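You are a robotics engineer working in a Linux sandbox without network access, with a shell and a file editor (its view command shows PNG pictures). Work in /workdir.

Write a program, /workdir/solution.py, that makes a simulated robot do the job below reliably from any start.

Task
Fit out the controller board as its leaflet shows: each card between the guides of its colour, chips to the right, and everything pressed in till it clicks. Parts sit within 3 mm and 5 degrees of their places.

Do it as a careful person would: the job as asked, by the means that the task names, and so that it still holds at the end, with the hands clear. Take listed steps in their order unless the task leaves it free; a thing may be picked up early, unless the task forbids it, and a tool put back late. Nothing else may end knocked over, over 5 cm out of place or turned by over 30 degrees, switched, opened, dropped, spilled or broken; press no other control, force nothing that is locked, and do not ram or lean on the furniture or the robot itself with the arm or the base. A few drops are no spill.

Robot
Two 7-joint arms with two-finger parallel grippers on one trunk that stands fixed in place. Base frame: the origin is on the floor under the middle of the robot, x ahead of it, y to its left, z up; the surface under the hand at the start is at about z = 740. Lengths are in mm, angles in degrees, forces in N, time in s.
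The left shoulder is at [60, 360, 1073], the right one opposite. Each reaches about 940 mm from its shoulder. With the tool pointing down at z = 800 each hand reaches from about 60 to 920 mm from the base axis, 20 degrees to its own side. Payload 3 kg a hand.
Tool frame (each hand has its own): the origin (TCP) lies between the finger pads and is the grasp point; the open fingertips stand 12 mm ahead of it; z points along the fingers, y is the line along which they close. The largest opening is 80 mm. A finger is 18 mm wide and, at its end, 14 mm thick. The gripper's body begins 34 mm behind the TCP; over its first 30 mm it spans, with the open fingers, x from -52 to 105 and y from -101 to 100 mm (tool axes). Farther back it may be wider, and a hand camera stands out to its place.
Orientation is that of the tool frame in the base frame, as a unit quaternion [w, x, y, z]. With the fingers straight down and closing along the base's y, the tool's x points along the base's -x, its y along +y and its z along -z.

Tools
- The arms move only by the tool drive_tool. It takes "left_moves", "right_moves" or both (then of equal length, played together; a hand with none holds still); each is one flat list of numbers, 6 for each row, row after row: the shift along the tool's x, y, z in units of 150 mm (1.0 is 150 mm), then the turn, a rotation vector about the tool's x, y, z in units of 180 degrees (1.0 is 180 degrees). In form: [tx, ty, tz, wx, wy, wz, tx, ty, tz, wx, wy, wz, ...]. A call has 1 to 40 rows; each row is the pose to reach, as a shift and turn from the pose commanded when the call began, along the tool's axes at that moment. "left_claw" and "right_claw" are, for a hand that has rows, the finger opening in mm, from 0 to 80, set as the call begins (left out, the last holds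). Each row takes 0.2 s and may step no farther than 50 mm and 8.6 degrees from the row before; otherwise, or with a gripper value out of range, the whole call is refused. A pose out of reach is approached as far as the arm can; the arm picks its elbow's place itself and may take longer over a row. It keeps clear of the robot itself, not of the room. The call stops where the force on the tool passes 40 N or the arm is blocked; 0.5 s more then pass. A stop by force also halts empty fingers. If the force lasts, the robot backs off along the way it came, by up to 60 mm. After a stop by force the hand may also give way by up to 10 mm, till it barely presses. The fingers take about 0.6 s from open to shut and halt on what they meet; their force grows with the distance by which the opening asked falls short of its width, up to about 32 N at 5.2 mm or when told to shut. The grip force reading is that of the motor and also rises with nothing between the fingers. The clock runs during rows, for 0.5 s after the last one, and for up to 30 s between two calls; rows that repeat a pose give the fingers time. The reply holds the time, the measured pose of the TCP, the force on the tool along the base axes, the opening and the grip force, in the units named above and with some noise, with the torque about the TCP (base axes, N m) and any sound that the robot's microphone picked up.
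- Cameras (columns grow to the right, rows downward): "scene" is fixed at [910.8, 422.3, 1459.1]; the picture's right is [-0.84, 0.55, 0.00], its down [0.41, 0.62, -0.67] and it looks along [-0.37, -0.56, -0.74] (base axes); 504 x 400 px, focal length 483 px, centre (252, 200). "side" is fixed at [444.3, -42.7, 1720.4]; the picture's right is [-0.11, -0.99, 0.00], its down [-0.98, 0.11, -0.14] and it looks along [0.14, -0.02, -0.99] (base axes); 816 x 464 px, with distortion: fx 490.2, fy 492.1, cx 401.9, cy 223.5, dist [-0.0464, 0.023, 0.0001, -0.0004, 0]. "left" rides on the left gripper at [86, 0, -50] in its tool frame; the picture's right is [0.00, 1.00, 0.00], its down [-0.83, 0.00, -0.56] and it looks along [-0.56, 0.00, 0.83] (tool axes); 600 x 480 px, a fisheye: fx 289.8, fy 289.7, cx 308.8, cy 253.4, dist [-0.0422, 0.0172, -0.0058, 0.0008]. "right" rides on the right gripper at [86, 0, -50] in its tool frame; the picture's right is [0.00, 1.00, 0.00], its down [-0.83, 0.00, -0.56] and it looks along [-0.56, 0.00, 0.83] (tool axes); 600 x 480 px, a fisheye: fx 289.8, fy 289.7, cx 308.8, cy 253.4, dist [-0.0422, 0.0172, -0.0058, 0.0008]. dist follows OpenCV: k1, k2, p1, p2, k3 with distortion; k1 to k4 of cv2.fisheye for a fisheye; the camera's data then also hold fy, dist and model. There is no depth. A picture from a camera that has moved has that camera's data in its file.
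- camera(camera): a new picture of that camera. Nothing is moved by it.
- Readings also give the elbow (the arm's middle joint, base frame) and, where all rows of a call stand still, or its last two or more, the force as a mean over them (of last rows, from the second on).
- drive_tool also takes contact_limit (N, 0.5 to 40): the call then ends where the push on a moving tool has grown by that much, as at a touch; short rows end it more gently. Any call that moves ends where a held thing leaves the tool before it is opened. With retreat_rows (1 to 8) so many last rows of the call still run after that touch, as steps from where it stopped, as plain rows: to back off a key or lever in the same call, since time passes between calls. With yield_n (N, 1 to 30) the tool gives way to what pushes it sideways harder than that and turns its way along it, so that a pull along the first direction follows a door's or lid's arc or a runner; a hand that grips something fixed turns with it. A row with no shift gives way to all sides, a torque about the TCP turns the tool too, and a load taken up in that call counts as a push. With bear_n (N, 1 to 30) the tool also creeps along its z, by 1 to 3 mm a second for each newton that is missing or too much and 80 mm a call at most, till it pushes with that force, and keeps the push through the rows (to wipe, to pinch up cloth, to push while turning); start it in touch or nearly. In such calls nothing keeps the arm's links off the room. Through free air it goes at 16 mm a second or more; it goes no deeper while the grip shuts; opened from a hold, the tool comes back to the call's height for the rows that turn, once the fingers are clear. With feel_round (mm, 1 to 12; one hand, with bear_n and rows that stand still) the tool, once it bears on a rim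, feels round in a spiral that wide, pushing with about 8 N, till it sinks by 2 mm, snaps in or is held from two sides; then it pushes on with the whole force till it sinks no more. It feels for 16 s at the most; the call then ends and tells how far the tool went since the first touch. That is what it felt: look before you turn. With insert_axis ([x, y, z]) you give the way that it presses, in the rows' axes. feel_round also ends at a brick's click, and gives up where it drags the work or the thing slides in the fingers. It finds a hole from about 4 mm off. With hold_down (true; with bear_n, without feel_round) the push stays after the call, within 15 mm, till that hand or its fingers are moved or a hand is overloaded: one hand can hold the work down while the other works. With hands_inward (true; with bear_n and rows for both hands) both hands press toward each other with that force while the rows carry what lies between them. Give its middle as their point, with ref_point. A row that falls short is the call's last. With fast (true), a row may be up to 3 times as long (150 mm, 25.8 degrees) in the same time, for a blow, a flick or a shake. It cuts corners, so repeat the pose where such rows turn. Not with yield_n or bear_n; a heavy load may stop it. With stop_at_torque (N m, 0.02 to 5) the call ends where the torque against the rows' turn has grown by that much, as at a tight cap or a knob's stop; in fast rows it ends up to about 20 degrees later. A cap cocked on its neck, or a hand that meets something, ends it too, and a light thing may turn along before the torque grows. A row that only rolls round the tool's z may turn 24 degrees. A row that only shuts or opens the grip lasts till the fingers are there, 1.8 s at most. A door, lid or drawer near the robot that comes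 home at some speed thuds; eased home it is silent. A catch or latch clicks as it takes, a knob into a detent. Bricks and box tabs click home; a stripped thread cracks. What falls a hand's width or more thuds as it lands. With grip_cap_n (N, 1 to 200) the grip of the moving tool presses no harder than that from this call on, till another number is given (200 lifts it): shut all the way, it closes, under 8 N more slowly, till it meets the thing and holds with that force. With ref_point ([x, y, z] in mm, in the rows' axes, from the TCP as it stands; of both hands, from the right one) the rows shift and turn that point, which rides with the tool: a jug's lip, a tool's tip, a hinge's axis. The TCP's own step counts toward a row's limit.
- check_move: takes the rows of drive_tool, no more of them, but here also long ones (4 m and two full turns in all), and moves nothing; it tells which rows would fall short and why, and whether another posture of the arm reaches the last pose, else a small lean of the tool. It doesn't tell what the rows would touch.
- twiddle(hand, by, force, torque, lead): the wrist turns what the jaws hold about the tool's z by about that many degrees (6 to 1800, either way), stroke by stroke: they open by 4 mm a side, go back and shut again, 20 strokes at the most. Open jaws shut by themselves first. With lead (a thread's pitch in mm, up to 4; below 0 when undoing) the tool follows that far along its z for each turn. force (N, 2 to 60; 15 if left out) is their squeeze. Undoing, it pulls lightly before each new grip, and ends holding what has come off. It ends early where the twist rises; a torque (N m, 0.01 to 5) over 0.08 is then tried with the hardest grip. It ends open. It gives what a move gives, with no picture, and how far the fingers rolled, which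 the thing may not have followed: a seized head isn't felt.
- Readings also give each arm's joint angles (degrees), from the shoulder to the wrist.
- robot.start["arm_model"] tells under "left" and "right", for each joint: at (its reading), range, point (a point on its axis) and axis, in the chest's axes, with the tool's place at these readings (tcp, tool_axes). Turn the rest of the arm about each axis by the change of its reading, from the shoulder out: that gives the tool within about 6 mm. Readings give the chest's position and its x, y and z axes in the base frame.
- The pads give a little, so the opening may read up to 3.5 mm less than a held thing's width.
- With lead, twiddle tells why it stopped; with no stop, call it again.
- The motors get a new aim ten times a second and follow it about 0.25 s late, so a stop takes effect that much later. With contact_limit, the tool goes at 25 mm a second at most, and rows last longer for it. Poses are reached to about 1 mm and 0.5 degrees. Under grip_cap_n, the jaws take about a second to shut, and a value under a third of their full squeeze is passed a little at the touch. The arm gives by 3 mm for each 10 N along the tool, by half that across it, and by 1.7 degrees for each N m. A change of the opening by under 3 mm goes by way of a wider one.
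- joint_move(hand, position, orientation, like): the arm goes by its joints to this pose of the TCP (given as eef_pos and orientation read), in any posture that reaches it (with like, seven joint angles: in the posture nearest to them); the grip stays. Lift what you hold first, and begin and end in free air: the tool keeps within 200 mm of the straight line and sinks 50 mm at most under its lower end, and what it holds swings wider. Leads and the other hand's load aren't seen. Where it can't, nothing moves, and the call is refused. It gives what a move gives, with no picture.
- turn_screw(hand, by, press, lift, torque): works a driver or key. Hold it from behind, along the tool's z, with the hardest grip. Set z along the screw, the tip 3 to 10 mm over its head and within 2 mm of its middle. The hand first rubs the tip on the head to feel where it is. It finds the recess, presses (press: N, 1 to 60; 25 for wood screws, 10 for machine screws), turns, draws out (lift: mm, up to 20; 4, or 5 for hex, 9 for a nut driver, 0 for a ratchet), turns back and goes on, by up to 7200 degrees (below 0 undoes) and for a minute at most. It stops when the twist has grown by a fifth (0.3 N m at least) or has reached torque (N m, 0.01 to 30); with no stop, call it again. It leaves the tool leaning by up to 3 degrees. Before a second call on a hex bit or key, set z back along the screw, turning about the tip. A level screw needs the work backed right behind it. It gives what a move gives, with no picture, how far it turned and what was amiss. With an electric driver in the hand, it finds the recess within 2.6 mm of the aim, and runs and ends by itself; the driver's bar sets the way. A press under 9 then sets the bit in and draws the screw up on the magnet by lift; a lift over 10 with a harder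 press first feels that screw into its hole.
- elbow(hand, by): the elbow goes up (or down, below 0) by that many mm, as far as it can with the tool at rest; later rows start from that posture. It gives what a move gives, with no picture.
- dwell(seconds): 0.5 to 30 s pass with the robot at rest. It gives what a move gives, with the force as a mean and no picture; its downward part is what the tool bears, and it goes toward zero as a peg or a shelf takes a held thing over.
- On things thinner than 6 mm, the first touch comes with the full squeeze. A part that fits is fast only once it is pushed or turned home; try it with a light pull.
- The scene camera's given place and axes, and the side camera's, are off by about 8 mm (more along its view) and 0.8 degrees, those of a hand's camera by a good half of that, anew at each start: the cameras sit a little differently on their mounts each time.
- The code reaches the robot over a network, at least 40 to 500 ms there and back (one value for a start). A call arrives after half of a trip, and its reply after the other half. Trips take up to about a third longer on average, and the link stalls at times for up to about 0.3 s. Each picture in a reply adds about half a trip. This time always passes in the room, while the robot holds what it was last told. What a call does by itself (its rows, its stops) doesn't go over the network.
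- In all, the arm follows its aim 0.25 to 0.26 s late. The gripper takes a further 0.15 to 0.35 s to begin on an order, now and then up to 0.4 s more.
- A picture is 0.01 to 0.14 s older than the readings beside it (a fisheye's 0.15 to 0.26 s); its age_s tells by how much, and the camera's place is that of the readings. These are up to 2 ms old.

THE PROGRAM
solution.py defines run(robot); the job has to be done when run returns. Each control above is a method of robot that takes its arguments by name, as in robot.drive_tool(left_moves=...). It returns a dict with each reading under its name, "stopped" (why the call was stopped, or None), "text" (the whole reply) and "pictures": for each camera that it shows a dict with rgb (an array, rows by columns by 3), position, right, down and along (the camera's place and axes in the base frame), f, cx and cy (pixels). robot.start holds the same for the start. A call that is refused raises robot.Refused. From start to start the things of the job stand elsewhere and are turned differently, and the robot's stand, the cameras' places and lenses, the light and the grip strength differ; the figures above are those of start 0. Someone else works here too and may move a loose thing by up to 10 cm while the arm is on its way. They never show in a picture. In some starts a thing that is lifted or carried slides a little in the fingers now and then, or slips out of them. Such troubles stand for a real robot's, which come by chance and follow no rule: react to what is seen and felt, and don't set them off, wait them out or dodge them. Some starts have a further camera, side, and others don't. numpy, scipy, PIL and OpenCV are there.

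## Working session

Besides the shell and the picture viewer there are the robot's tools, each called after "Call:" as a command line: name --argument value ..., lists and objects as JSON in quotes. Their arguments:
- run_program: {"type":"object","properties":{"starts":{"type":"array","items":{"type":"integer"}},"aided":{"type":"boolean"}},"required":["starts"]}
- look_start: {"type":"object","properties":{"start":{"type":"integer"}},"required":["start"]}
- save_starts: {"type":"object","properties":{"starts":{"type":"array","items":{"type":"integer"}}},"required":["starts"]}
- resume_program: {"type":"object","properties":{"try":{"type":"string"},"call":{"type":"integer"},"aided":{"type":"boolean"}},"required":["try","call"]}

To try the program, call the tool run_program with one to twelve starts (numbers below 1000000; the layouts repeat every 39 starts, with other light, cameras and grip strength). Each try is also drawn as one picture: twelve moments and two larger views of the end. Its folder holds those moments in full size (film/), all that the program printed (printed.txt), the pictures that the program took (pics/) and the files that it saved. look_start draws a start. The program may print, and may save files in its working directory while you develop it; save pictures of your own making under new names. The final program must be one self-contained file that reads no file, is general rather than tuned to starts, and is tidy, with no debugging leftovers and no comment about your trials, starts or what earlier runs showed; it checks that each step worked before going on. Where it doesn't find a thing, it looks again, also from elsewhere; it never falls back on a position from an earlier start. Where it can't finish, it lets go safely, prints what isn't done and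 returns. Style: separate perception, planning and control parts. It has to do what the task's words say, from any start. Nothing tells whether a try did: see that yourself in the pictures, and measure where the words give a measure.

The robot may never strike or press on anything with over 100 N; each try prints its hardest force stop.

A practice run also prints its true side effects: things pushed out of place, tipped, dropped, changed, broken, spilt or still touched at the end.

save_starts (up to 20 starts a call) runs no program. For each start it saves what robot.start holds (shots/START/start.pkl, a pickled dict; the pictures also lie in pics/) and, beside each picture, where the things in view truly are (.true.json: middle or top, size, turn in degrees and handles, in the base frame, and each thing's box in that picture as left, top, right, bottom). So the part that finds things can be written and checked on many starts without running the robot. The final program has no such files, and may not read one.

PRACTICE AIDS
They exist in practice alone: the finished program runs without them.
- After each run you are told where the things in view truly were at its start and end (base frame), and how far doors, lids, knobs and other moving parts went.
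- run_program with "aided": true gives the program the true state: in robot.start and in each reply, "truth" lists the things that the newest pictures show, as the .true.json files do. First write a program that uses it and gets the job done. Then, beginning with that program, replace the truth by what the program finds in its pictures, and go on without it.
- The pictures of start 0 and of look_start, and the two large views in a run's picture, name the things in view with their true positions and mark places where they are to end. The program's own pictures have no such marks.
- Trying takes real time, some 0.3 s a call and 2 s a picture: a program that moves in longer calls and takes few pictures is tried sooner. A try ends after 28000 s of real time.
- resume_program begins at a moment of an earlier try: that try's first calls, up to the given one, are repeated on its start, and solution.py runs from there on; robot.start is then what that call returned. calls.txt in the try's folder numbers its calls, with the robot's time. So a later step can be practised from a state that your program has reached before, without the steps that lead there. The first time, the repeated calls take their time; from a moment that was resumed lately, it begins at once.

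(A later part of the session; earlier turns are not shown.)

```bash
cd /workdir; grep -h DRAG runs/046_*/log.txt; awk '/^!! .*white card has left/,/PICK .* yellow card/' runs/046_start693/log.txt | grep -vE "drive \[" | cut -c1-215 | head -90
```

```text
!! #56 the white card has left the fingers
SEEK v15-18 [('white card', '[619.,5.8,821.4] up1.00')] lost []
PICK #71 white card [619.,5.8,821.4] left w13 open22 tilt10 cost7.2
    v19 track white card [0.2,-1.2,-0.] [0.,0.,0.1] g0.86
    #78 154s l grope4 [619.4,4.3,831.9] F[0.,-0.2,1.6] w21.7 
    #81 159s l grope2.5 [618.4,7.8,860.7] F[-0.5,0.6,0.4] w12.0 
  PLACE #83 home tool[787.4,35.,842.1] tilt10 rel27
    v20 TRUE [0.5,-0.1,0.] tilt 0 vs 0
    v20 LOST ['stand', 'red card', 'yellow card', 'green card', 'blue card']
!! #86 something is no longer where it was
SEEK v21-24 [('stand', '[619.,8.3,753.5] up1.00'), ('red card', '[623.8,-66.4,821.4] up1.00'), ('yellow card', '[614.4,76.8,821.3] up1.00'), ('green card', '[621.4,-30.8,821.4] up1.00'), ('blue card', '[616.7,40.8,8
  PLACE #101 home tool[787.4,35.,842.1] tilt10 rel27
    v25 TRUE [0.9,0.2,3.2] tilt 1 vs 0
    v25 LOST ['stand', 'red card', 'yellow card', 'green card', 'blue card']
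!! #104 something is no longer where it was
SEEK v26-29 [('stand', '[619.1,8.3,753.5] up1.00'), ('red card', '[623.8,-66.4,821.4] up1.00'), ('yellow card', '[614.3,76.8,821.4] up1.00'), ('green card', '[621.5,-30.6,821.4] up1.00'), ('blue card', '[616.7,40.9,
  PLACE #119 home tool[787.4,35.,842.1] tilt10 rel27
    v30 TRUE [0.9,-0.1,3.2] tilt 1 vs 0
    v30 LOST ['stand', 'red card', 'yellow card', 'green card', 'blue card']
!! #122 something is no longer where it was
    v31 TRUE [0.5,0.1,2.9] tilt 11 vs 10
    v32 TRUE [0.,0.1,2.9] tilt 6 vs 5
SEEK v31-39 [('stand', '[619.7,7.3,753.5] up1.00'), ('red card', '[624.4,-68.9,818.3] up0.80'), ('yellow card', '[614.8,76.3,821.4] up1.00'), ('green card', '[622.,-31.2,821.4] up1.00'), ('blue card', '[617.4,40.4,8
  PLACE #153 slot tool[619.9,2.7,832.] tilt10 rel19
    v40 TRUE [-0.1,-0.1,7.5] tilt 3 vs 3
    v40 track stand [-0.6,-0.1,-0.] [0.,0.,0.1] g0.80
    #158 304s l grope2.5 [619.5,3.3,839.8] F[0.4,0.4,0.7] w12.2 the force on the tool changed by as much as was as
PICK #163 white card [619.3,3.2,821.4] right w13 open19 tilt15 cost8.7
    v41 track white card [0.4,1.8,-0.] [-0.,0.,0.3] g0.83
    #170 325s r grope4 [619.2,4.4,831.9] F[-0.8,0.2,-0.1] w19.2 
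    #173 330s r grope2.5 [619.7,9.1,860.4] F[-1.2,0.2,-0.1] w12.4 
  PLACE #175 home tool[787.1,35.,842.1] tilt15 rel27
    v42 TRUE [0.6,0.9,0.5] tilt 1 vs 0
    #180 342s r grope3 [786.8,34.9,842.4] F[1.7,1.2,-2.1] w12.4 heard: snap the force on the tool changed by as much as was as
PICK #182 red card [624.4,-68.9,818.3] left w44 open58 tilt11 cost9.4
    v43 track red card [0.1,-0.3,0.2] [-0.1,-0.,-0.1] g0.45
    #189 361s l grope4 [625.,-69.9,827.6] F[-0.4,-0.2,0.] w58.2 
    #191 365s l grope2.5 [624.5,-70.6,856.6] F[1.2,0.8,-0.6] w43.4 
  PLACE #193 home tool[787.4,3.8,839.3] tilt25 rel58
    v44 TRUE [-16.2,0.6,-0.4] tilt 32 vs 0
    v44 inhand [-0.6,-0.,0.3]
    v45 TRUE [-15.1,0.4,-0.6] tilt 32 vs 0
    v45 inhand [-0.9,-0.,0.4]
    #201 378s l grope3 [787.8,5.3,873.3] F[0.2,0.3,0.5] w43.4 the force on the tool changed by as much as was as
    #202 384s l feel22/3 [787.9,22.1,847.4] F[0.7,0.3,1.4] w43.4 first touch: [0.1, 16.4, -25.2] it sank and bears again, or is held from two sides
    #203 388s l grope12 [787.8,21.8,894.8] F[-0.2,0.4,-0.3] w43.3 
    v46 TRUE [-25.1,-0.1,-5.7] tilt 51 vs 0
    v46 inhand [0.,0.,0.]
    #207 394s l grope3 [787.5,4.7,852.5] F[0.3,-2.2,0.] w43.3 the force on the tool changed by as much as was as
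    #221 413s l feel22/4 [788.5,8.2,820.1] F[0.4,-0.1,0.8] w43.4 first touch: [0.8, 2.4, -7.9] it sank and bears again, or is held from two sides
    #222 418s l grope12 [789.3,7.2,893.9] F[0.3,0.4,-0.5] w43.4 
    v47 TRUE [-39.6,-0.5,-15.7] tilt 83 vs 0
    v47 inhand [-1.1,0.,0.5]
    #227 426s l grope3 [787.,6.6,835.5] F[0.6,-0.4,-0.6] w43.4 
    #228 430s l grope12 [787.3,6.1,895.4] F[-0.4,0.,-0.8] w43.4 
!! #228 the red card did not go in
ASIDE
    #233 442s l grope3 [449.1,99.4,803.7] F[0.,-0.2,-1.] w43.4 
SEEK v48-51 [('red card', '[435.8,111.9,747.1] up0.08')] lost []
PICK #250 red card [435.8,111.9,747.1] right w44 open58 tilt40 cost10.7
    v52 track red card [-0.1,0.7,-0.] [0.,0.,-0.] g0.72
    #258 490s r grope4 [439.6,109.9,755.6] F[-0.1,-0.2,-0.5] w58.5 
    #260 494s r grope2.5 [438.9,109.6,784.4] F[0.,-0.5,-0.6] w43.8 
  PLACE #262 home tool[787.4,-9.2,836.9] tilt45 rel58
    v53 TRUE [-0.8,0.3,-0.4] tilt 0 vs 0
    v53 inhand [-1.5,0.,1.5]
    v54 TRUE [1.2,-0.,-1.6] tilt 0 vs 0
    v54 inhand [-0.7,0.,0.7]
    #271 510s r grope3 [787.5,-11.5,879.6] F[0.,-0.3,0.] w43.8 the force on the tool changed by as much as was as
    #272 517s r feel22/3 [788.,-9.4,836.3] F[0.,0.8,0.4] w43.8 first touch: [0.4, 1.1, -6.4] heard: snap it sank and bears again, or is held from two sides
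PICK #274 yellow card [613.9,76.2,821.4] right w13 open22 tilt6 cost8.1
```

```bash
cd /workdir && ls && wc -l src/* && cat build.py && ls runs | tail -20
```

```text
N13
__pycache__
ba.py
brief.py
build.py
cal007.pkl
cam.py
collect.py
data.py
dev.py
drop.py
fake.py
h007.npy
kin.py
lib0.py
lib1.py
lib2.py
log.py
mont.py
par.sh
pics
res.py
runs
shots
snap.py
solution.py
src
src_021
src_028
src_035
src_038
start0
sub.py
sweep.py
t_ba.py
t_bias.py
t_board.py
t_cal.py
t_coarse.py
t_col.py
t_col2.py
t_dbg.py
t_f.py
t_g.py
t_h3.py
t_hand.py
t_hand2.py
t_l.py
t_look.py
t_m.py
t_plan.py
t_ref.py
t_rest.py
t_route.py
t_s.py
t_s2.py
t_scene.py
t_show.py
t_tone.py
t_v.py
t_wob.py
tmp
truth.py
v
    87 src/a_base.py
   279 src/b_shapes.py
   126 src/c_view.py
    76 src/d_edges.py
   145 src/e_search.py
    82 src/f_calibrate.py
   262 src/g_scene.py
   276 src/k_motion.py
   278 src/l_plan.py
   115 src/p_arm.py
   302 src/q_job.py
   190 src/r_run.py
  2218 total
import glob,sys
def source(skip=()):
    return '\n\n'.join(open(f).read().strip('\n')+'\n' for f in sorted(glob.glob('/workdir/src/[a-z]_*.py')) if not any(s in f for s in skip))
if __name__=='__main__':
    s=source()
    for f in sys.argv[1:]: s+='\n\n'+open(f).read()
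    open('/workdir/solution.py','w').write(s)
043_start678
043_start679
043_start680
043_start681
043_start682
043_start683
044_start683
045_start676
046_start684
046_start686
046_start687
046_start688
046_start689
046_start690
046_start693
046_start695
046_start696
046_start698
046_start699
046_start701
```

```bash
cd /workdir && cat src/g_scene.py
```

```text
@dataclass(eq=False)
class Thing:
    """A thing and what is known of it. Its pose is None while it is lost or in a hand."""
    kind: str
    pose: np.ndarray = None
    last_seen: np.ndarray = None
    held: bool = False
    step: int = None
    seated: bool = False

    @property
    def shape(self):
        return SHAPES[self.kind]

    @property
    def place(self):
        return carry(self.pose, self.shape.body)

    def lose(self, place=None):
        self.last_seen = self.place if place is None else place
        self.pose, self.held, self.step, self.seated = None, False, None, False


class Scene:
    """All that the robot knows of the bench."""

    def __init__(self, start):
        self.errors = np.zeros((2, 6))
        self.first_views = [View(picture, name, read_pose(start, name) if name in HANDS else None, 80)
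                            for name, picture in start["pictures"].items()]
        self.table_colours = {view.camera: view.table_colour for view in self.first_views}
        self.board, self.leaflet, self.block, self.stand = map(Thing, ("board", "leaflet", "block", "stand"))
        self.parts = [Thing(kind) for kind, _ in STEPS]

    def view(self, picture, hand, tool, opening):
        view = View(picture, hand, tool, opening, self.table_colours[hand])
        view.pose = nudged(view.stated, self.errors[HANDS.index(hand)])
        return view

    def loose(self):
        """The things that may move, those that are easiest to tell apart first."""
        return [self.stand, self.block] + sorted(self.parts, key=lambda part: part.kind == "relay")

    def lost(self):
        return [thing for thing in self.loose() if thing.pose is None and not thing.held]

    def socket(self, step):
        return self.board.pose @ STEPS[step][1]

    def slots(self, kind):
        """The stand or block that can hold such a part upright, and the part's poses in its slots."""
        if "card" in kind and self.stand.pose is not None:
            chips_right = yawed((0, 0, 0), 0 if self.stand.pose[1, 1] > 0 else 180)
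            return self.stand, [frame((0, y, SLOT_FLOOR)) @ chips_right @ CARD_LEAN for y in STAND_SLOTS]
        if kind == "fuse" and self.block.pose is not None:
            return self.block, [frame((0, y, SLOT_FLOOR)) for y in BLOCK_SLOTS]
        return None, []

    def holder_of(self, kind, pose):
        """The stand or block in whose slot such a part stands, or None."""
        holder = self.slots(kind)[0]
        upright = holder and pose[2, 2] > 0.9 and abs(pose[2, 1]) < 0.2
        return holder if upright and holder.shape.solids.at(holder.pose).contains(pose[:3, 3]) else None

    def on_board(self, part):
        return (np.abs(carry(inverse(self.board.pose), part.place)) < self.board.shape.half)[:2].all()

    def surroundings(self):
        """The walls of the corner that the bench stands in, and the next workplace on the left."""
        if self.board.pose is None:
            return [box("unknown", (400, 2000), (0, 300), (1050, 0)).at(frame(TABLE * EZ))]
        solids = [box("unknown", (2000, 400), (0, 1300), (0, -745)), box("unknown", (400, 2000), (0, 1300), (520, 0)),
                  box("unknown", (800, 400), (0, 60), (0, 660)), box("unknown", (800, 2000), (0, 0.2), (-840, 0)),
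                  box("unknown", (200, 600), (0, 297), (100, 620)).at(frame(90 * EX) @ LEAFLET_LEAN)]
        if self.leaflet.pose is None:
            solids.append(box("unknown", (2, 700), (0, 297)).at(frame(90 * EX) @ LEAFLET_LEAN))
        return [group.at(frame(self.board.pose[:3, 3])) for group in solids]

    def solids(self, *without):
        things = [self.board, self.leaflet] + self.loose()
        return self.surroundings() + [thing.shape.solids.at(thing.pose) for thing in things
                                      if thing.pose is not None and thing not in without]

    def guess_board(self, views):
        for view in views:
            view.paint([], anew=True)
        poses = frame(grid(np.arange(500, 1000, 25), np.arange(-300, 300, 25), [TABLE]))
        self.board.pose = search(views, SHAPES["board's rim"], poses, np.array([15, 15, 0, 0, 0, 2]))[0]

    def measure_board(self, views):
        """Calibrate the hands' cameras on the board, and place it and its leaflet; tells whether that worked."""
        for reach in (16, 4):
            self.errors, quality = calibrate(views, self.board.pose, reach)
            for view in views:
                view.paint([], anew=True)
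            pose = search(views, SHAPES["board's rim"], self.board.pose[None], np.array([8, 8, 0, 0, 0, 2]))[0]
            self.board.pose = refine(views, self.board.shape, pose, [], 5 * ON_TABLE, stages=((4, 4), (3, 0), (2, 0)))
        for view in views:
            view.paint([self.board.shape.solids.at(self.board.pose)])
        poses = self.board.pose @ frame(grid(np.arange(85, 160, 8), np.arange(-150, 200, 20), [0]))
        self.leaflet.pose = search(views, SHAPES["leaflet's foot"], poses, np.array([4, 12, 0, 0, 0, 1.5]))[0]
        gain = agreement(views, self.board.shape, self.board.pose, self.surroundings())[0]
        return quality > 0.4 and gain > 0.3

    def seek(self, views, nearby=False):
        """Find the lost things in the views, all over the bench or only near where they were."""
        self.confirm(views)
        for view in views:
            view.paint(self.solids(), anew=True)
        found = []
        for thing in self.lost():
            corners = self.board.pose[:2, 3] + [(-440, -540), (270, 440)]
            if nearby and thing.last_seen is not None:
                corners = np.clip(thing.last_seen[:2] + [[-170], [170]], *corners)
            thing.pose = self.find_in_slots(views, thing)
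            if thing.pose is None:
                thing.pose = self.find(views, thing, *corners)
            if thing.pose is not None:
                found.append(thing)
                for view in views:
                    view.paint([thing.shape.solids.at(thing.pose)])
        for thing in found:
            self.measure(nearest_views(views, thing.place + 15 * EZ) or views, thing)
            self.turn_round(views, thing)
            self.note_socket(thing)

    def confirm(self, views):
        """Measure again what the views show well, and lose what is no longer there."""
        for thing in self.loose():
            if thing.pose is None or thing.seated:
                continue
            close = [view for view in views if np.linalg.norm(thing.place - view.eye) < 340]
            gain, area = agreement(close, thing.shape, thing.pose, self.solids(thing))
            if area > thing.shape.shadow:
                self.measure(close, thing) if gain > 0.15 else thing.lose()

    def find_in_slots(self, views, thing):
        """The pose of a part that stands in a slot, straight or askew, or None."""
        holder, slots = self.slots(thing.kind)
        if not slots:
            return None
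        views, others, shape = nearest_views(views, holder.place + 80 * EZ), self.solids(), thing.shape
        slots = holder.pose @ np.array(slots)
        support = votes(views, shape.colour, carry(slots, shape.body + grid((-8, 0, 8), (-3, 3), [4]))) if views else 0
        if np.max(support) < 0.2:
            return None
        pose = search(views, shape, slots[None, support.mean(1).argmax()], np.array([2, 2, 0, 0, 0, 0]), rounds=3)[0]
        straight = refine(views, shape, pose, others, 2 * IN_SLOT)
        askew = polish(views, shape, search(views, shape, pose[None], np.array([4, 4, 4, 8, 8, 3]))[0], others)
        pose, gain, _ = best_of(views, shape, [straight, askew], others, (1.3, askew[2, 2] < 0.99))
        return pose if gain > (0.25 if holder is self.stand else 0.6) else None

    def find(self, views, thing, low, high):
        """The best fit at the places whose colour suggests the thing, or None."""
        layers = [(TABLE + 4, TABLE + 38), (TABLE + 38, TABLE + 66), (TABLE + 70, TABLE + 95)]
        others, best, most = self.solids(), None, 0.1
        for bottom, top in layers:
            for place in candidates(views, thing.shape, (*low, bottom), (*high, top)):
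                pose, gain, area = fit_at(views, thing.shape, place, others)
                worth = gain ** 2 * area / thing.shape.shadow
                if gain > 0.3 and worth > most and not join(others).contains(carry(pose, thing.shape.body)):
                    best, most = pose, worth
                    if gain > 0.45 and worth > 0.8:
                        return best
        return best

    def measure(self, views, thing):
        """Refine a thing's pose now that its neighbours are known; a card may turn out to face the other way."""
        shape, others, sigma = thing.shape, self.solids(thing), 2 * freedom(thing.shape, thing.pose)
        poses = [thing.pose, thing.pose @ yawed((0, 0, 0), 180)][:1 + ("card" in thing.kind)]
        poses = [refine(views, shape, pose, others, sigma, stages=((4, 3), (2, 0), (2, 0))) for pose in poses]
        thing.pose = best_of(views, shape, poses, others, [1.03, 1][:len(poses)])[0]

    def turn_round(self, views, thing, doubt=0.0):
        """Turn a can's pose end for end if the views show its pale top at the other end; tells whether they do.

        Either end looks the paler the more it faces upward.
        """
        shape, others, evidence = thing.shape, self.solids(thing), 0
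        for view, side in itertools.product(views if shape.turns > 2 else [], (-1, 1)):
            disc = carry(thing.pose, shape.body + shape.half * grid((-0.4, 0, 0.4), (-0.4, 0, 0.4), [side]))
            pixels, sight, normal = view.project(disc), disc - view.eye, side * thing.pose[:3, 2]
            hidden = view.cast(others, unit(sight))[0] < np.linalg.norm(sight, axis=1) - 1
            facing = -normal @ unit(sight.mean(0))
            if facing > 0.15 and view.lens.shows(pixels).all() and not hidden.any():
                paleness = np.median(view.colours(pixels)[:, 1]) / (0.45 + 0.3 * max(normal[2], 0))
                evidence += side * (facing - 0.15) ** 2 * np.log(max(paleness, 0.2))
        if evidence < -doubt:
            thing.pose = thing.pose @ frame(shape.height * EZ, turn(INVERTED))
        return evidence < -doubt

    def note_socket(self, thing):
        """Mark a part that stands in a socket of its kind."""
        for step, (kind, _) in enumerate(STEPS):
            offs = difference(self.socket(step), thing.pose @ thing.shape.spins)
            within = np.abs(offs) < [3, 3, min(thing.shape.entry - 1, 20), 8, 8, 10]
            if kind == thing.kind and within.all(1).any():
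                thing.step = step

    def review(self, view, target=None):
        """Refine the target, and lose what the view doesn't show in its place; tells whether all is there.

        A holder may have moved together with the parts in its slots, so these are lost together.
        """
        gone = []
        for thing in self.loose():
            if thing.pose is None or thing.seated or np.linalg.norm(thing.place - view.eye) > 330:
                continue
            pose, gain, area = thing.pose, *agreement([view], thing.shape, thing.pose, self.solids(thing))
            if thing is target and area > 40:
                pose, gain = self.track(view, thing)
            in_full = view.lens.shows(view.project(carry(pose, thing.shape.corners))).all()
            if (gain < -0.05 and area > 40) if thing is target else (gain < -0.1 and area > 150 and in_full):
                gone.append(thing)
            thing.pose = pose
        holders = {thing: self.holder_of(thing.kind, thing.pose) for thing in self.loose() if thing.pose is not None}
        doubtful = gone + [holders[thing] for thing in gone]
        for thing, holder in holders.items():
            if thing in doubtful or (holder and holder in doubtful):
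                thing.lose()
        return not gone

    def track(self, view, thing):
        """A thing's pose in one view, and its gain, which is -1 if it has clearly moved."""
        shape, others, sigma = thing.shape, self.solids(thing), freedom(thing.shape, thing.pose)
        view.paint(others, anew=True)
        moved = search([view], shape, thing.pose[None], np.array([5, 5, 0, 0, 0, 6 * (shape.turns < 3)]))[0]
        poses = [refine([view], shape, pose, others, sigma, stages=((3, 3), (2, 0), (2, 0)))
                 for pose in (thing.pose, moved)]
        pose, gain, _ = best_of([view], shape, poses, others, (1.1, 1))
        return pose, gain if np.linalg.norm(carry(pose, shape.body) - thing.place) < 5 else -1

    def slide(self, view, shape, tool, grip, first_down):
        """How far a held part has slid sideways of the plumb line, along the tool's axes.

        It slides with gravity, as that pulled when the part was taken or as it pulls now.
        """
        edges, down = Edges(view, shape, tool @ inverse(grip), self.solids(), 28), -tool[2, :3]
        if not edges.enough:
            return np.zeros(3)
        amounts, rates = grid(*[np.arange(0, 8.5, 0.35)] * 2), edges.rates(tool).T
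        slides = amounts @ [first_down, down] * [1, 0, 1]
        play = grid((-0.4, 0, 0.4), (-0.5, 0, 0.5), (-0.4, 0, 0.4), [0], (-1.5, 0, 1.5), [0]) @ rates
        support = np.max([edges.support(slides @ rates[:3] + offsets) for offsets in play], 0)
        best = slides[(support - 0.15 * amounts.sum(1) - 0.5 * (amounts > 0).sum(1)).argmax()]
        return (best - best @ down * down) * [1, 0, 1]

    def rules_out(self, view, shape, pose):
        """Whether the view clearly shows that a held part is not in this pose."""
        gain, area = agreement([view], shape, pose, self.solids())
        return gain < -0.2 and area > 150

    def heights(self, views):
        """How far each part in a socket stands above its place; NaN where the views show that it isn't there."""
        heights = {}
        for part in [part for part in self.parts if part.step is not None]:
            shape, others, socket = part.shape, self.solids(part), self.socket(part.step)
            poses = [refine(views, shape, shifted(socket, rise * EZ), others, 0.3 * IN_SLOT + [0, 0, 3, 0, 0, 0])
                     for rise in (0, 7)]
            pose, gain, _ = best_of(views, shape, poses, others, (1.02, 1))
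            heights[part] = np.nan if gain < -0.1 else pose[2, 3] - socket[2, 3]
        return heights
```

```bash
cd /workdir && cat src/q_job.py src/r_run.py
```

```text
# Views as (x, y, distance, yaw, pitch): wide ones in front of the robot, the others from a place of interest.
WIDE_VIEWS = {"right": ((520, -270, 330, 0, 20), (780, -320, 330, 0, 10)),
              "left": ((520, 120, 330, 0, 20), (760, 200, 330, 0, 15))}
CLOSE_VIEWS = {"right": ((-10, -100, 200, -70, 15), (0, -100, 250, 0, 5), (-150, -110, 260, 60, 25),
                         (0, -100, 200, 100, 20), (10, -80, 190, 170, 34)),
               "left": ((0, 70, 210, 70, 15), (0, 70, 250, 0, 5), (-150, 90, 260, -60, 25),
                        (0, 70, 210, -100, 20), (10, 70, 200, -170, 34))}
LOCAL_VIEWS = ((0, 0, 250, -75, 20), (0, 0, 280, 0, 10), (0, 0, 250, 75, 20), (0, 0, 230, 150, 30))
CHECK_VIEWS = ((0, -90, 190, -70, 0), (0, -90, 200, 0, -10), (10, 70, 250, 0, -5))
# How much higher than need be a part is lined up, as it may have slid down in the fingers.
LEEWAY = 12
# How high over its seat a small part stands while it rests on the catches of its socket.
ON_CATCHES = 5.8


class Explorer:
    """Moves the hands through free air, and looks with their cameras."""

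    def __init__(self, robot):
        self.scene = Scene(robot.start)
        self.hands = {name: Hand(robot, name) for name in HANDS}

    def router(self, hand):
        load = carry(inverse(hand.grip), hand.part.shape.skin) if hand.part else np.zeros((0, 3))
        return Router(hand.kinematics, Terrain(self.scene.solids()), hand.opening, load)

    def go(self, hand, poses):
        """Take the hand to the first of the poses that it can get to; tells whether there was one."""
        router = self.router(hand)
        poses = poses[router.rise(poses) < 8]
        for joints, cost in zip(*router.postures(poses)):
            path = router.route(hand.joints, joints) if cost < np.inf and router.room(joints[None])[0] == 0 else None
            if path:
                hand.follow(path)
                return True
        return False

    def go_straight(self, hand, pose):
        hand.follow(Router(hand.kinematics, None).straight(hand.joints, pose, 2))

    def go_up(self, hand, pose, tolerance):
        """Rise straight to a pose; where no joint path leads there, the arm is left to find its own way."""
        path = Router(hand.kinematics, None).straight(hand.joints, pose, tolerance)
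        if path:
            hand.follow(path)
        else:
            hand.grope(-hand.height_over(pose), 10)

    def hover(self, hand, pose):
        """Take the hand to a safe height right over a pose, in a posture from which it can go down."""
        router = self.router(hand)
        rise = max(router.rise(pose), 0)
        (low,), (cost,) = router.postures(pose[None], rise)
        high = router.follow(low, shifted(pose, rise * EZ)) if cost < np.inf else None
        hand.follow(None if high is None else router.route(hand.joints, high))

    def lift(self, hand):
        """Take the hand straight up to a safe height."""
        pose, rise = hand.pose, self.router(hand).rise(hand.pose)
        if rise > 55:
            self.go_up(hand, shifted(pose, 40 * EZ), 0.5)
        if rise > 12:
            self.go_up(hand, shifted(pose, rise * EZ), 2)

    def park(self, hand):
        there = np.linalg.norm(difference(hand.pose, PARKED[hand.name])) < 10
        if not there and not self.go(hand, shifted(PARKED[hand.name], np.outer((0, 40), EZ))):
            raise Setback(f"the {hand.name} arm cannot get out of the way")

    def take_turn(self, name):
        """The hand that is to work, once the other one is out of its way."""
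        self.park(self.hands[HANDS[1 - HANDS.index(name)]])
        return self.hands[name]

    def view(self, hand):
        view = self.scene.view(hand.picture(), hand.name, hand.pose, hand.opening)
        if hand.part:
            view.hand.append(hand.part.shape.solids.at(hand.pose @ inverse(hand.grip)))
        return view

    def look(self, name, stations, origin=(0, 0)):
        """Views from the stations; a hand that holds a part looks past it."""
        hand = self.take_turn(name)
        sight = hand.mount @ frame(rotation=turn(20 * bool(hand.part) * EY))
        return [self.view(hand) for x, y, *aim in stations
                if self.go(hand, viewpoints(sight, np.array([x + origin[0], y + origin[1], TABLE + 10]), *aim))]

    def survey(self):
        """Look all over the bench, and find the board and everything on and around it."""
        scene, first = self.scene, self.scene.leaflet.pose is None
        views = self.look("left", WIDE_VIEWS["left"]) + self.look("right", WIDE_VIEWS["right"])
        if first:
            scene.guess_board(scene.first_views + views)
        for name in HANDS:
            views += self.look(name, CLOSE_VIEWS[name], scene.board.pose[:2, 3])
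        if first and not scene.measure_board(views):
            scene.first_views += views
            scene.board.pose = scene.leaflet.pose = None
            raise Setback("the board was not found")
        scene.seek(views)

    def find_lost(self, nearby):
        """Look for lost things everywhere; if nearby, first where they were last."""
        searched = []
        for thing in self.scene.lost() if nearby else []:
            place = thing.last_seen
            if thing.pose is None and place is not None and all(np.linalg.norm(place - p) > 100 for p in searched):
                searched.append(place)
                self.scene.seek(self.look(HANDS[int(place[1] > 60)], LOCAL_VIEWS, place), nearby=True)
        if self.scene.lost():
            self.survey()


class Handler(Explorer):
    """Picks parts up, puts them down and presses them home."""

    def check_around(self, view, target):
        if not self.scene.review(view, target):
            raise Setback("something is no longer where it was")

    def check_hold(self, hand):
        if not hand.has_hold():
            raise Setback(f"the {hand.part.kind} has left the fingers")

    def pick(self, part, transfer):
        hand = self.take_turn(transfer.hand)
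        hand.set_opening(transfer.opening)
        self.hover(hand, part.pose @ transfer.grip)
        view = self.view(hand)
        self.check_around(view, part)
        if self.scene.turn_round([view], part, doubt=0.03):
            raise Setback(f"the {part.kind} lies the other way round")
        tool = part.pose @ transfer.grip
        approach = self.router(hand).approach(tool)
        self.go_straight(hand, shifted(tool, approach * EZ))
        if hand.grope(-approach, 4) and hand.height_over(tool) > 2:
            part.lose()
            raise Setback(f"the fingers met something beside the {part.kind}")
        hand.set_opening(0)
        hand.part, hand.first_down = part, -hand.pose[2, :3]
        hand.grip = nudged(transfer.grip, difference(tool, hand.pose) * [1, 0, 1, 0, 1, 0])
        hand.width = transfer.stop and width_at(part.shape, hand.grip)
        part.pose, part.held, part.step = None, True, None
        if not (hand.knows_grip() if transfer.stop else hand.has_hold()):
            self.let_go(hand, transfer.opening).lose(tool[:3, 3])
            raise Setback(f"the fingers did not close on the {part.kind} as expected")
        self.draw_out(hand, transfer.opening)
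        self.lift(hand)

    def draw_out(self, hand, opening):
        """Raise the part gently. One that leans in a slot is first stood upright, or it would jam there."""
        part, pose = hand.part, hand.pose @ inverse(hand.grip)
        holder = self.scene.holder_of(part.kind, pose)
        if holder:
            pivot = frame(carry(pose, (holder.shape.height - SLOT_FLOOR) / 2 * EZ))
            righting = np.append(np.zeros(3), np.degrees(np.cross(pose[:3, 1], pose[:3, 1] * [1, 1, 0])))
            self.go_straight(hand, nudged(pivot, righting) @ inverse(pivot) @ hand.pose)
        start, caught = hand.pose, hand.grope(28, 2.5)
        self.check_hold(hand)
        if caught:
            self.go_straight(hand, start)
            self.let_go(hand, opening).lose()
            raise Setback(f"the {part.kind} is caught on something")

    def let_go(self, hand, opening):
        """Open the fingers; returns the part, which is taken to stay where they held it."""
        part = hand.part
        hand.set_opening(opening)
        part.pose, part.held = hand.pose @ inverse(hand.grip), False
        hand.part = hand.grip = None
        return part

    def has_slid(self, hand, view=None):
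        """Allow for a slide of the held part; tells whether that calls for a new plan.

        A slide straight down does no harm, as parts are lowered by feel.
        """
        self.check_hold(hand)
        shape, slide = hand.part.shape, np.zeros(3)
        if -hand.pose[2, :3] @ hand.first_down < 0.96:
            view = view or self.view(hand)
            slide = self.scene.slide(view, shape, hand.pose, hand.grip, hand.first_down)
            hand.grip = hand.grip @ frame(-slide)
        if view and self.scene.rules_out(view, shape, hand.pose @ inverse(hand.grip)):
            hand.width = None
        return np.linalg.norm(slide) > 3 or not hand.knows_grip()

    def place(self, hand, transfer):
        """Put the held part at its stop; tells whether it did, or has to be planned for anew."""
        stop, part = transfer.stop, hand.part
        target = transfer.target if stop.holder is None else inverse(stop.holder.pose) @ transfer.target
        self.hover(hand, transfer.target @ hand.grip)
        view = self.view(hand)
        if self.has_slid(hand, view):
            return False
        self.check_around(view, stop.holder)
        target = target if stop.holder is None else stop.holder.pose @ target
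        for width in (3, 4, 6):
            if not self.line_up(hand, shifted(target, (stop.depth + LEEWAY) * EZ)):
                self.lift(hand)
                return False
            if (self.push_home if stop.way == "home" else self.set_down)(hand, target, stop.depth, width):
                self.let_go(hand, transfer.release)
                part.pose = shifted(target, ON_CATCHES * EZ) if stop.way == "home" and not part.seated else target
                self.lift(hand)
                return True
        hand.width = None
        raise Setback(f"the {part.kind} did not go in")

    def line_up(self, hand, pose):
        """Hold the part at a pose; tells whether it still sits in the fingers well enough for that."""
        self.go_straight(hand, pose @ hand.grip)
        if self.has_slid(hand):
            return False
        if np.linalg.norm(difference(hand.pose, pose @ hand.grip)) > 1:
            self.go_straight(hand, pose @ hand.grip)
        return True

    def push_home(self, hand, target, depth, width):
        """Push the part into its socket; tells whether it clicked or stays there, else it is drawn out again.

        A small part that meets the catches too soon has slid in the fingers. If they hold it at a slant,
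        it may have turned too and would click in askew, so it is left standing, to be pressed home.
        """
        tool, clicks = target @ hand.grip, hand.clicks
        touched = hand.grope(-hand.height_over(tool) - 4, 3)
        first, slanted = hand.height_over(tool), depth < 20 and tool[2, 2] > -0.92

        def too_soon():
            return slanted and hand.clicks == clicks and ON_CATCHES + 0.8 < hand.height_over(tool) < first - 1.5

        if touched and hand.clicks == clicks and first < 18:
            hand.push(17, lambda: hand.force[2] > 6.5 and too_soon())
            if too_soon():
                return True
        if touched and hand.clicks == clicks:
            hand.feel_in(22, width)
        hand.part.seated = hand.clicks > clicks and hand.height_over(tool) > -LEEWAY
        return hand.part.seated or hand.grope(depth + LEEWAY - hand.height_over(tool), 12)

    def set_down(self, hand, target, depth, width):
        """Lower the part gently onto the table or so deep into a hole; tells whether it stands there."""
        tool, clicks = target @ hand.grip, hand.clicks
        touched = hand.grope(-hand.height_over(tool) - 7, 2.5, pace=1.8)
        if not (touched and depth):
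            return touched
        if hand.clicks == clicks:
            hand.push(4.5)
        sank = hand.clicks == clicks and hand.height_over(tool) > depth - 3 and hand.feel_in(3, width)
        hand.part.seated = hand.clicks > clicks
        if sank or hand.part.seated or hand.height_over(tool) < depth - 3:
            return True
        return hand.grope(depth + LEEWAY - hand.height_over(tool), 12)

    def put_aside(self, hand, spots):
        """Set the held part down on bare table, however it sits in the fingers."""
        router, yaws = self.router(hand), turn(np.outer(np.arange(0, 360, 45), EZ))
        poses = np.concatenate([frame((*spot, TABLE), yaws @ hand.pose[:3, :3]) for spot in spots])
        poses = shifted(poses, np.outer(router.rise(poses) - SAFE_HEIGHT + TABLE, EZ))
        tool = poses[router.postures(poses, 110)[1].argmin()]
        self.hover(hand, tool)
        self.go_straight(hand, shifted(tool, 50 * EZ))
        hand.grope(-70, 3)
        self.let_go(hand, hand.opening + 15).lose()
        self.lift(hand)

    def point_at(self, part, name, tool):
        """Bring the shut fingertips to just over the pose in which they touch a part; returns the hand."""
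        hand = self.take_turn(name)
        hand.set_opening(0)
        self.hover(hand, tool)
        self.check_around(self.view(hand), part)
        self.go_straight(hand, shifted(tool, 22 * EZ))
        return hand

    def drag(self, part, drag):
        """Draw a part over the table under the fingertips; it then has to be found again."""
        hand = self.point_at(part, drag.hand, drag.tool)
        if hand.grope(-32, 3) and hand.height_over(drag.tool) < 5:
            hand.bear_down(np.outer(np.linspace(0, 1, 20), drag.shift), 4, contact_limit=12)
        part.lose(part.place + drag.shift)
        self.lift(hand)

    def press(self, part, name, tool):
        """Push a part that stands in its socket home with the fingertips, and rock it if it jams.

        One that stays silent although it is all the way down has clicked before.
        """
        hand = self.point_at(part, name, tool)
        clicks = hand.clicks
        touched = hand.grope(-26, 4) and hand.height_over(tool) < part.shape.entry
        if touched and hand.clicks == clicks:
            hand.push(20)
        for force, radius in ((20, 3), (26, 5)):
            if touched and hand.clicks == clicks:
                hand.rock(force, radius)
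        down = abs(hand.height_over(tool)) < 1.2
        self.lift(hand)
        if not (touched and (down or hand.clicks > clicks)):
            part.lose()
            raise Setback(f"the {part.kind} did not click when pressed")
        part.pose, part.seated = self.scene.socket(part.step), True
class Job(Handler):
    """Works through the leaflet's steps."""

    def __init__(self, robot):
        super().__init__(robot)
        self.arms = {name: hand.kinematics for name, hand in self.hands.items()}
        self.failures = []

    def part_in(self, step):
        return next((part for part in self.scene.parts if part.step == step), None)

    def undone(self):
        return [step for step in range(len(STEPS)) if not (self.part_in(step) and self.part_in(step).seated)]

    def busy_hand(self):
        return next((hand for hand in self.hands.values() if hand.part), None)

    def handy(self):
        """Two corners of the part of the bench that the hands reach well."""
        return (max(self.scene.board.pose[0, 3] - 370, 380), -440), (740, 280)

    def spots(self, terrain):
        return terrain.free_spots(*self.handy())

    def shut_in(self):
        """The steps whose sockets no hand could get at once the parts before them are in."""
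        scene, steps = self.scene, []
        solids = scene.solids(*scene.loose())
        for step, (kind, _) in enumerate(STEPS):
            stops = socket_stops(SHAPES[kind], scene.socket(step))
            if len(stops) > 1 and Planner(self.arms, solids, SHAPES[kind]).rate(stops).min() == np.inf:
                steps.append(step)
            solids.append(SHAPES[kind].solids.at(scene.socket(step)))
        return steps

    def plan(self, part, goals=None):
        """The next transfer of a part toward its goals; with none, to any bare spot on the table."""
        hand = self.busy_hand()
        planner = Planner(self.arms, self.scene.solids(part), part.shape, self.failures,
                          hand and (hand.name, hand.grip))
        if goals is None:
            spots = self.spots(Terrain(self.scene.solids()))
            return planner.plan(part.pose, planner.table_stops(spots, part.shape.rests), [], [])
        holder, slots = self.scene.slots(part.kind)
        others = [other.place for other in self.scene.parts if other is not part and other.pose is not None]
        slots = [Stop("slot", holder.pose @ slot, holder.shape.height - SLOT_FLOOR, holder) for slot in slots
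                 if all(np.linalg.norm(carry(holder.pose @ slot, part.shape.body) - place) > 22 for place in others)]
        return planner.plan(part.pose, goals, slots, self.spots(planner.terrain))

    def planner(self, part, *without):
        return Planner(self.arms, self.scene.solids(*without), part.shape, self.failures)

    def snatch(self, part, without=()):
        return self.planner(part, *without).snatch(part.pose)

    def free_up(self, part, others):
        """What best brings a shut-in part into the open: a transfer of it or of a neighbour, or a drag.

        Drags and tight grips take turns.
        """
        own = self.snatch(part)
        distances = {other: np.linalg.norm(other.place - part.place) for other in others if other is not part}
        near = [other for other in sorted(distances, key=distances.get) if distances[other] < 130]
        if near and (own is None or own.cost > 7):
            freed = self.snatch(part, near)
            for other in near if freed and (own is None or freed.cost < own.cost - 2) else []:
                transfer = self.plan(other) or (own is None and self.snatch(other))
                if transfer:
                    return other, transfer
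        if own is None or (own.cost > 12 and len(self.failures) % 2 == 0):
            return part, self.planner(part, part).drag(part.pose, *self.handy()) or own
        return part, own

    def next_transfer(self, kind, goals):
        """Which part to take and how.

        First comes what has fallen on the board, then a part of the kind that can go toward its goals.
        Failing that, such a part or a neighbour of it is brought into the open.
        """
        free = [part for part in self.scene.parts if part.pose is not None and part.step is None]
        for part in filter(self.scene.on_board, free):
            transfer = self.plan(part, goals if part.kind == kind else None) or self.snatch(part)
            if transfer:
                return part, transfer
        wanted = [part for part in free if part.kind == kind]
        plans = [(part, transfer) for part in wanted for transfer in [self.plan(part, goals)] if transfer]
        if plans:
            return min(plans, key=lambda plan: plan[1].cost)
        for part in wanted:
            other, transfer = self.free_up(part, free)
            if transfer:
                return other, transfer
        for part in wanted:
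            part.lose()
        raise Setback(f"there is no way to take a {kind} to its place")

    def advance(self, step, loosely):
        """Do the next thing that brings a step nearer to its end."""
        kind, socket, hand, part = STEPS[step][0], self.scene.socket(step), self.busy_hand(), self.part_in(step)
        goals = socket_stops(SHAPES[kind], socket)[loosely:]
        if hand:
            part = hand.part
            transfer = hand.knows_grip() and self.plan(part, goals if part.kind == kind else None)
        elif part:
            press = self.planner(part, part).touch(carry(socket, part.shape.height * EZ)[None])
            if press is None:
                raise Setback(f"no hand can press on the {kind}")
            self.failures.append(press)
            return self.press(part, *press)
        else:
            part, transfer = self.next_transfer(kind, goals)
            if isinstance(transfer, Drag):
                self.failures.append((transfer.hand, transfer.tool))
                return self.drag(part, transfer)
            self.failures.append((transfer.hand, part.pose @ transfer.grip))
            self.pick(part, transfer)
            self.failures.pop()
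        hand = self.take_turn(self.busy_hand().name)
        if not (transfer and transfer.stop):
            return self.put_aside(hand, self.spots(Terrain(self.scene.solids())))
        self.failures.append((hand.name, transfer.target @ hand.grip))
        if self.place(hand, transfer) and transfer.stop.final:
            part.step = step
        self.failures.pop()

    def recover(self):
        """Get the hands up, and note what they have lost."""
        for hand in self.hands.values():
            if hand.part:
                hand.settle()
                if not hand.has_hold():
                    self.let_go(hand, 0).lose()
            self.lift(hand)

    def persist(self, done, action, tries=24):
        """Repeat an action until it has done its work, looking again after each setback."""
        self.failures = []
        for attempt in range(tries):
            try:
                self.recover()
                if self.scene.lost():
                    self.find_lost(nearby=attempt % 5 < 4)
                if done():
                    return
                action()
            except Setback as setback:
                print(f"Trying again, as {setback}.")
        raise Setback("too many tries failed")

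    def inspect(self):
        """Look at the board, and reopen the steps whose parts are missing or stand too high."""
        views = self.look("right", CHECK_VIEWS, self.scene.board.pose[:2, 3])
        for part, height in self.scene.heights(views).items():
            if np.isnan(height):
                part.lose()
            elif height > 3:
                part.pose, part.seated = shifted(part.pose, height * EZ), False

    def work(self):
        self.persist(lambda: self.scene.leaflet.pose is not None, self.survey, tries=3)
        for step in self.shut_in():
            self.persist(lambda: self.part_in(step), lambda: self.advance(step, loosely=True))
        for _ in range(2):
            for step in self.undone():
                self.persist(lambda: step not in self.undone(), lambda: self.advance(step, loosely=False))
            self.inspect()
            if not self.undone():
                return

    def withdraw(self):
        """Let go of what is held, and take the hands clear."""
        for hand in self.hands.values():
            try:
                self.recover()
                if hand.part:
                    self.put_aside(hand, self.spots(Terrain(self.scene.solids())))
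                self.park(hand)
            except Setback as setback:
                print(f"While withdrawing, {setback}.")


def run(robot):
    job = Job(robot)
    try:
        job.work()
    except Setback as setback:
        print(f"Giving up, as {setback}.")
    job.withdraw()
    left = [STEPS[step][0] for step in job.undone()]
    print(f"Not done: {', '.join(left)}." if left else "All parts have clicked home.")
```

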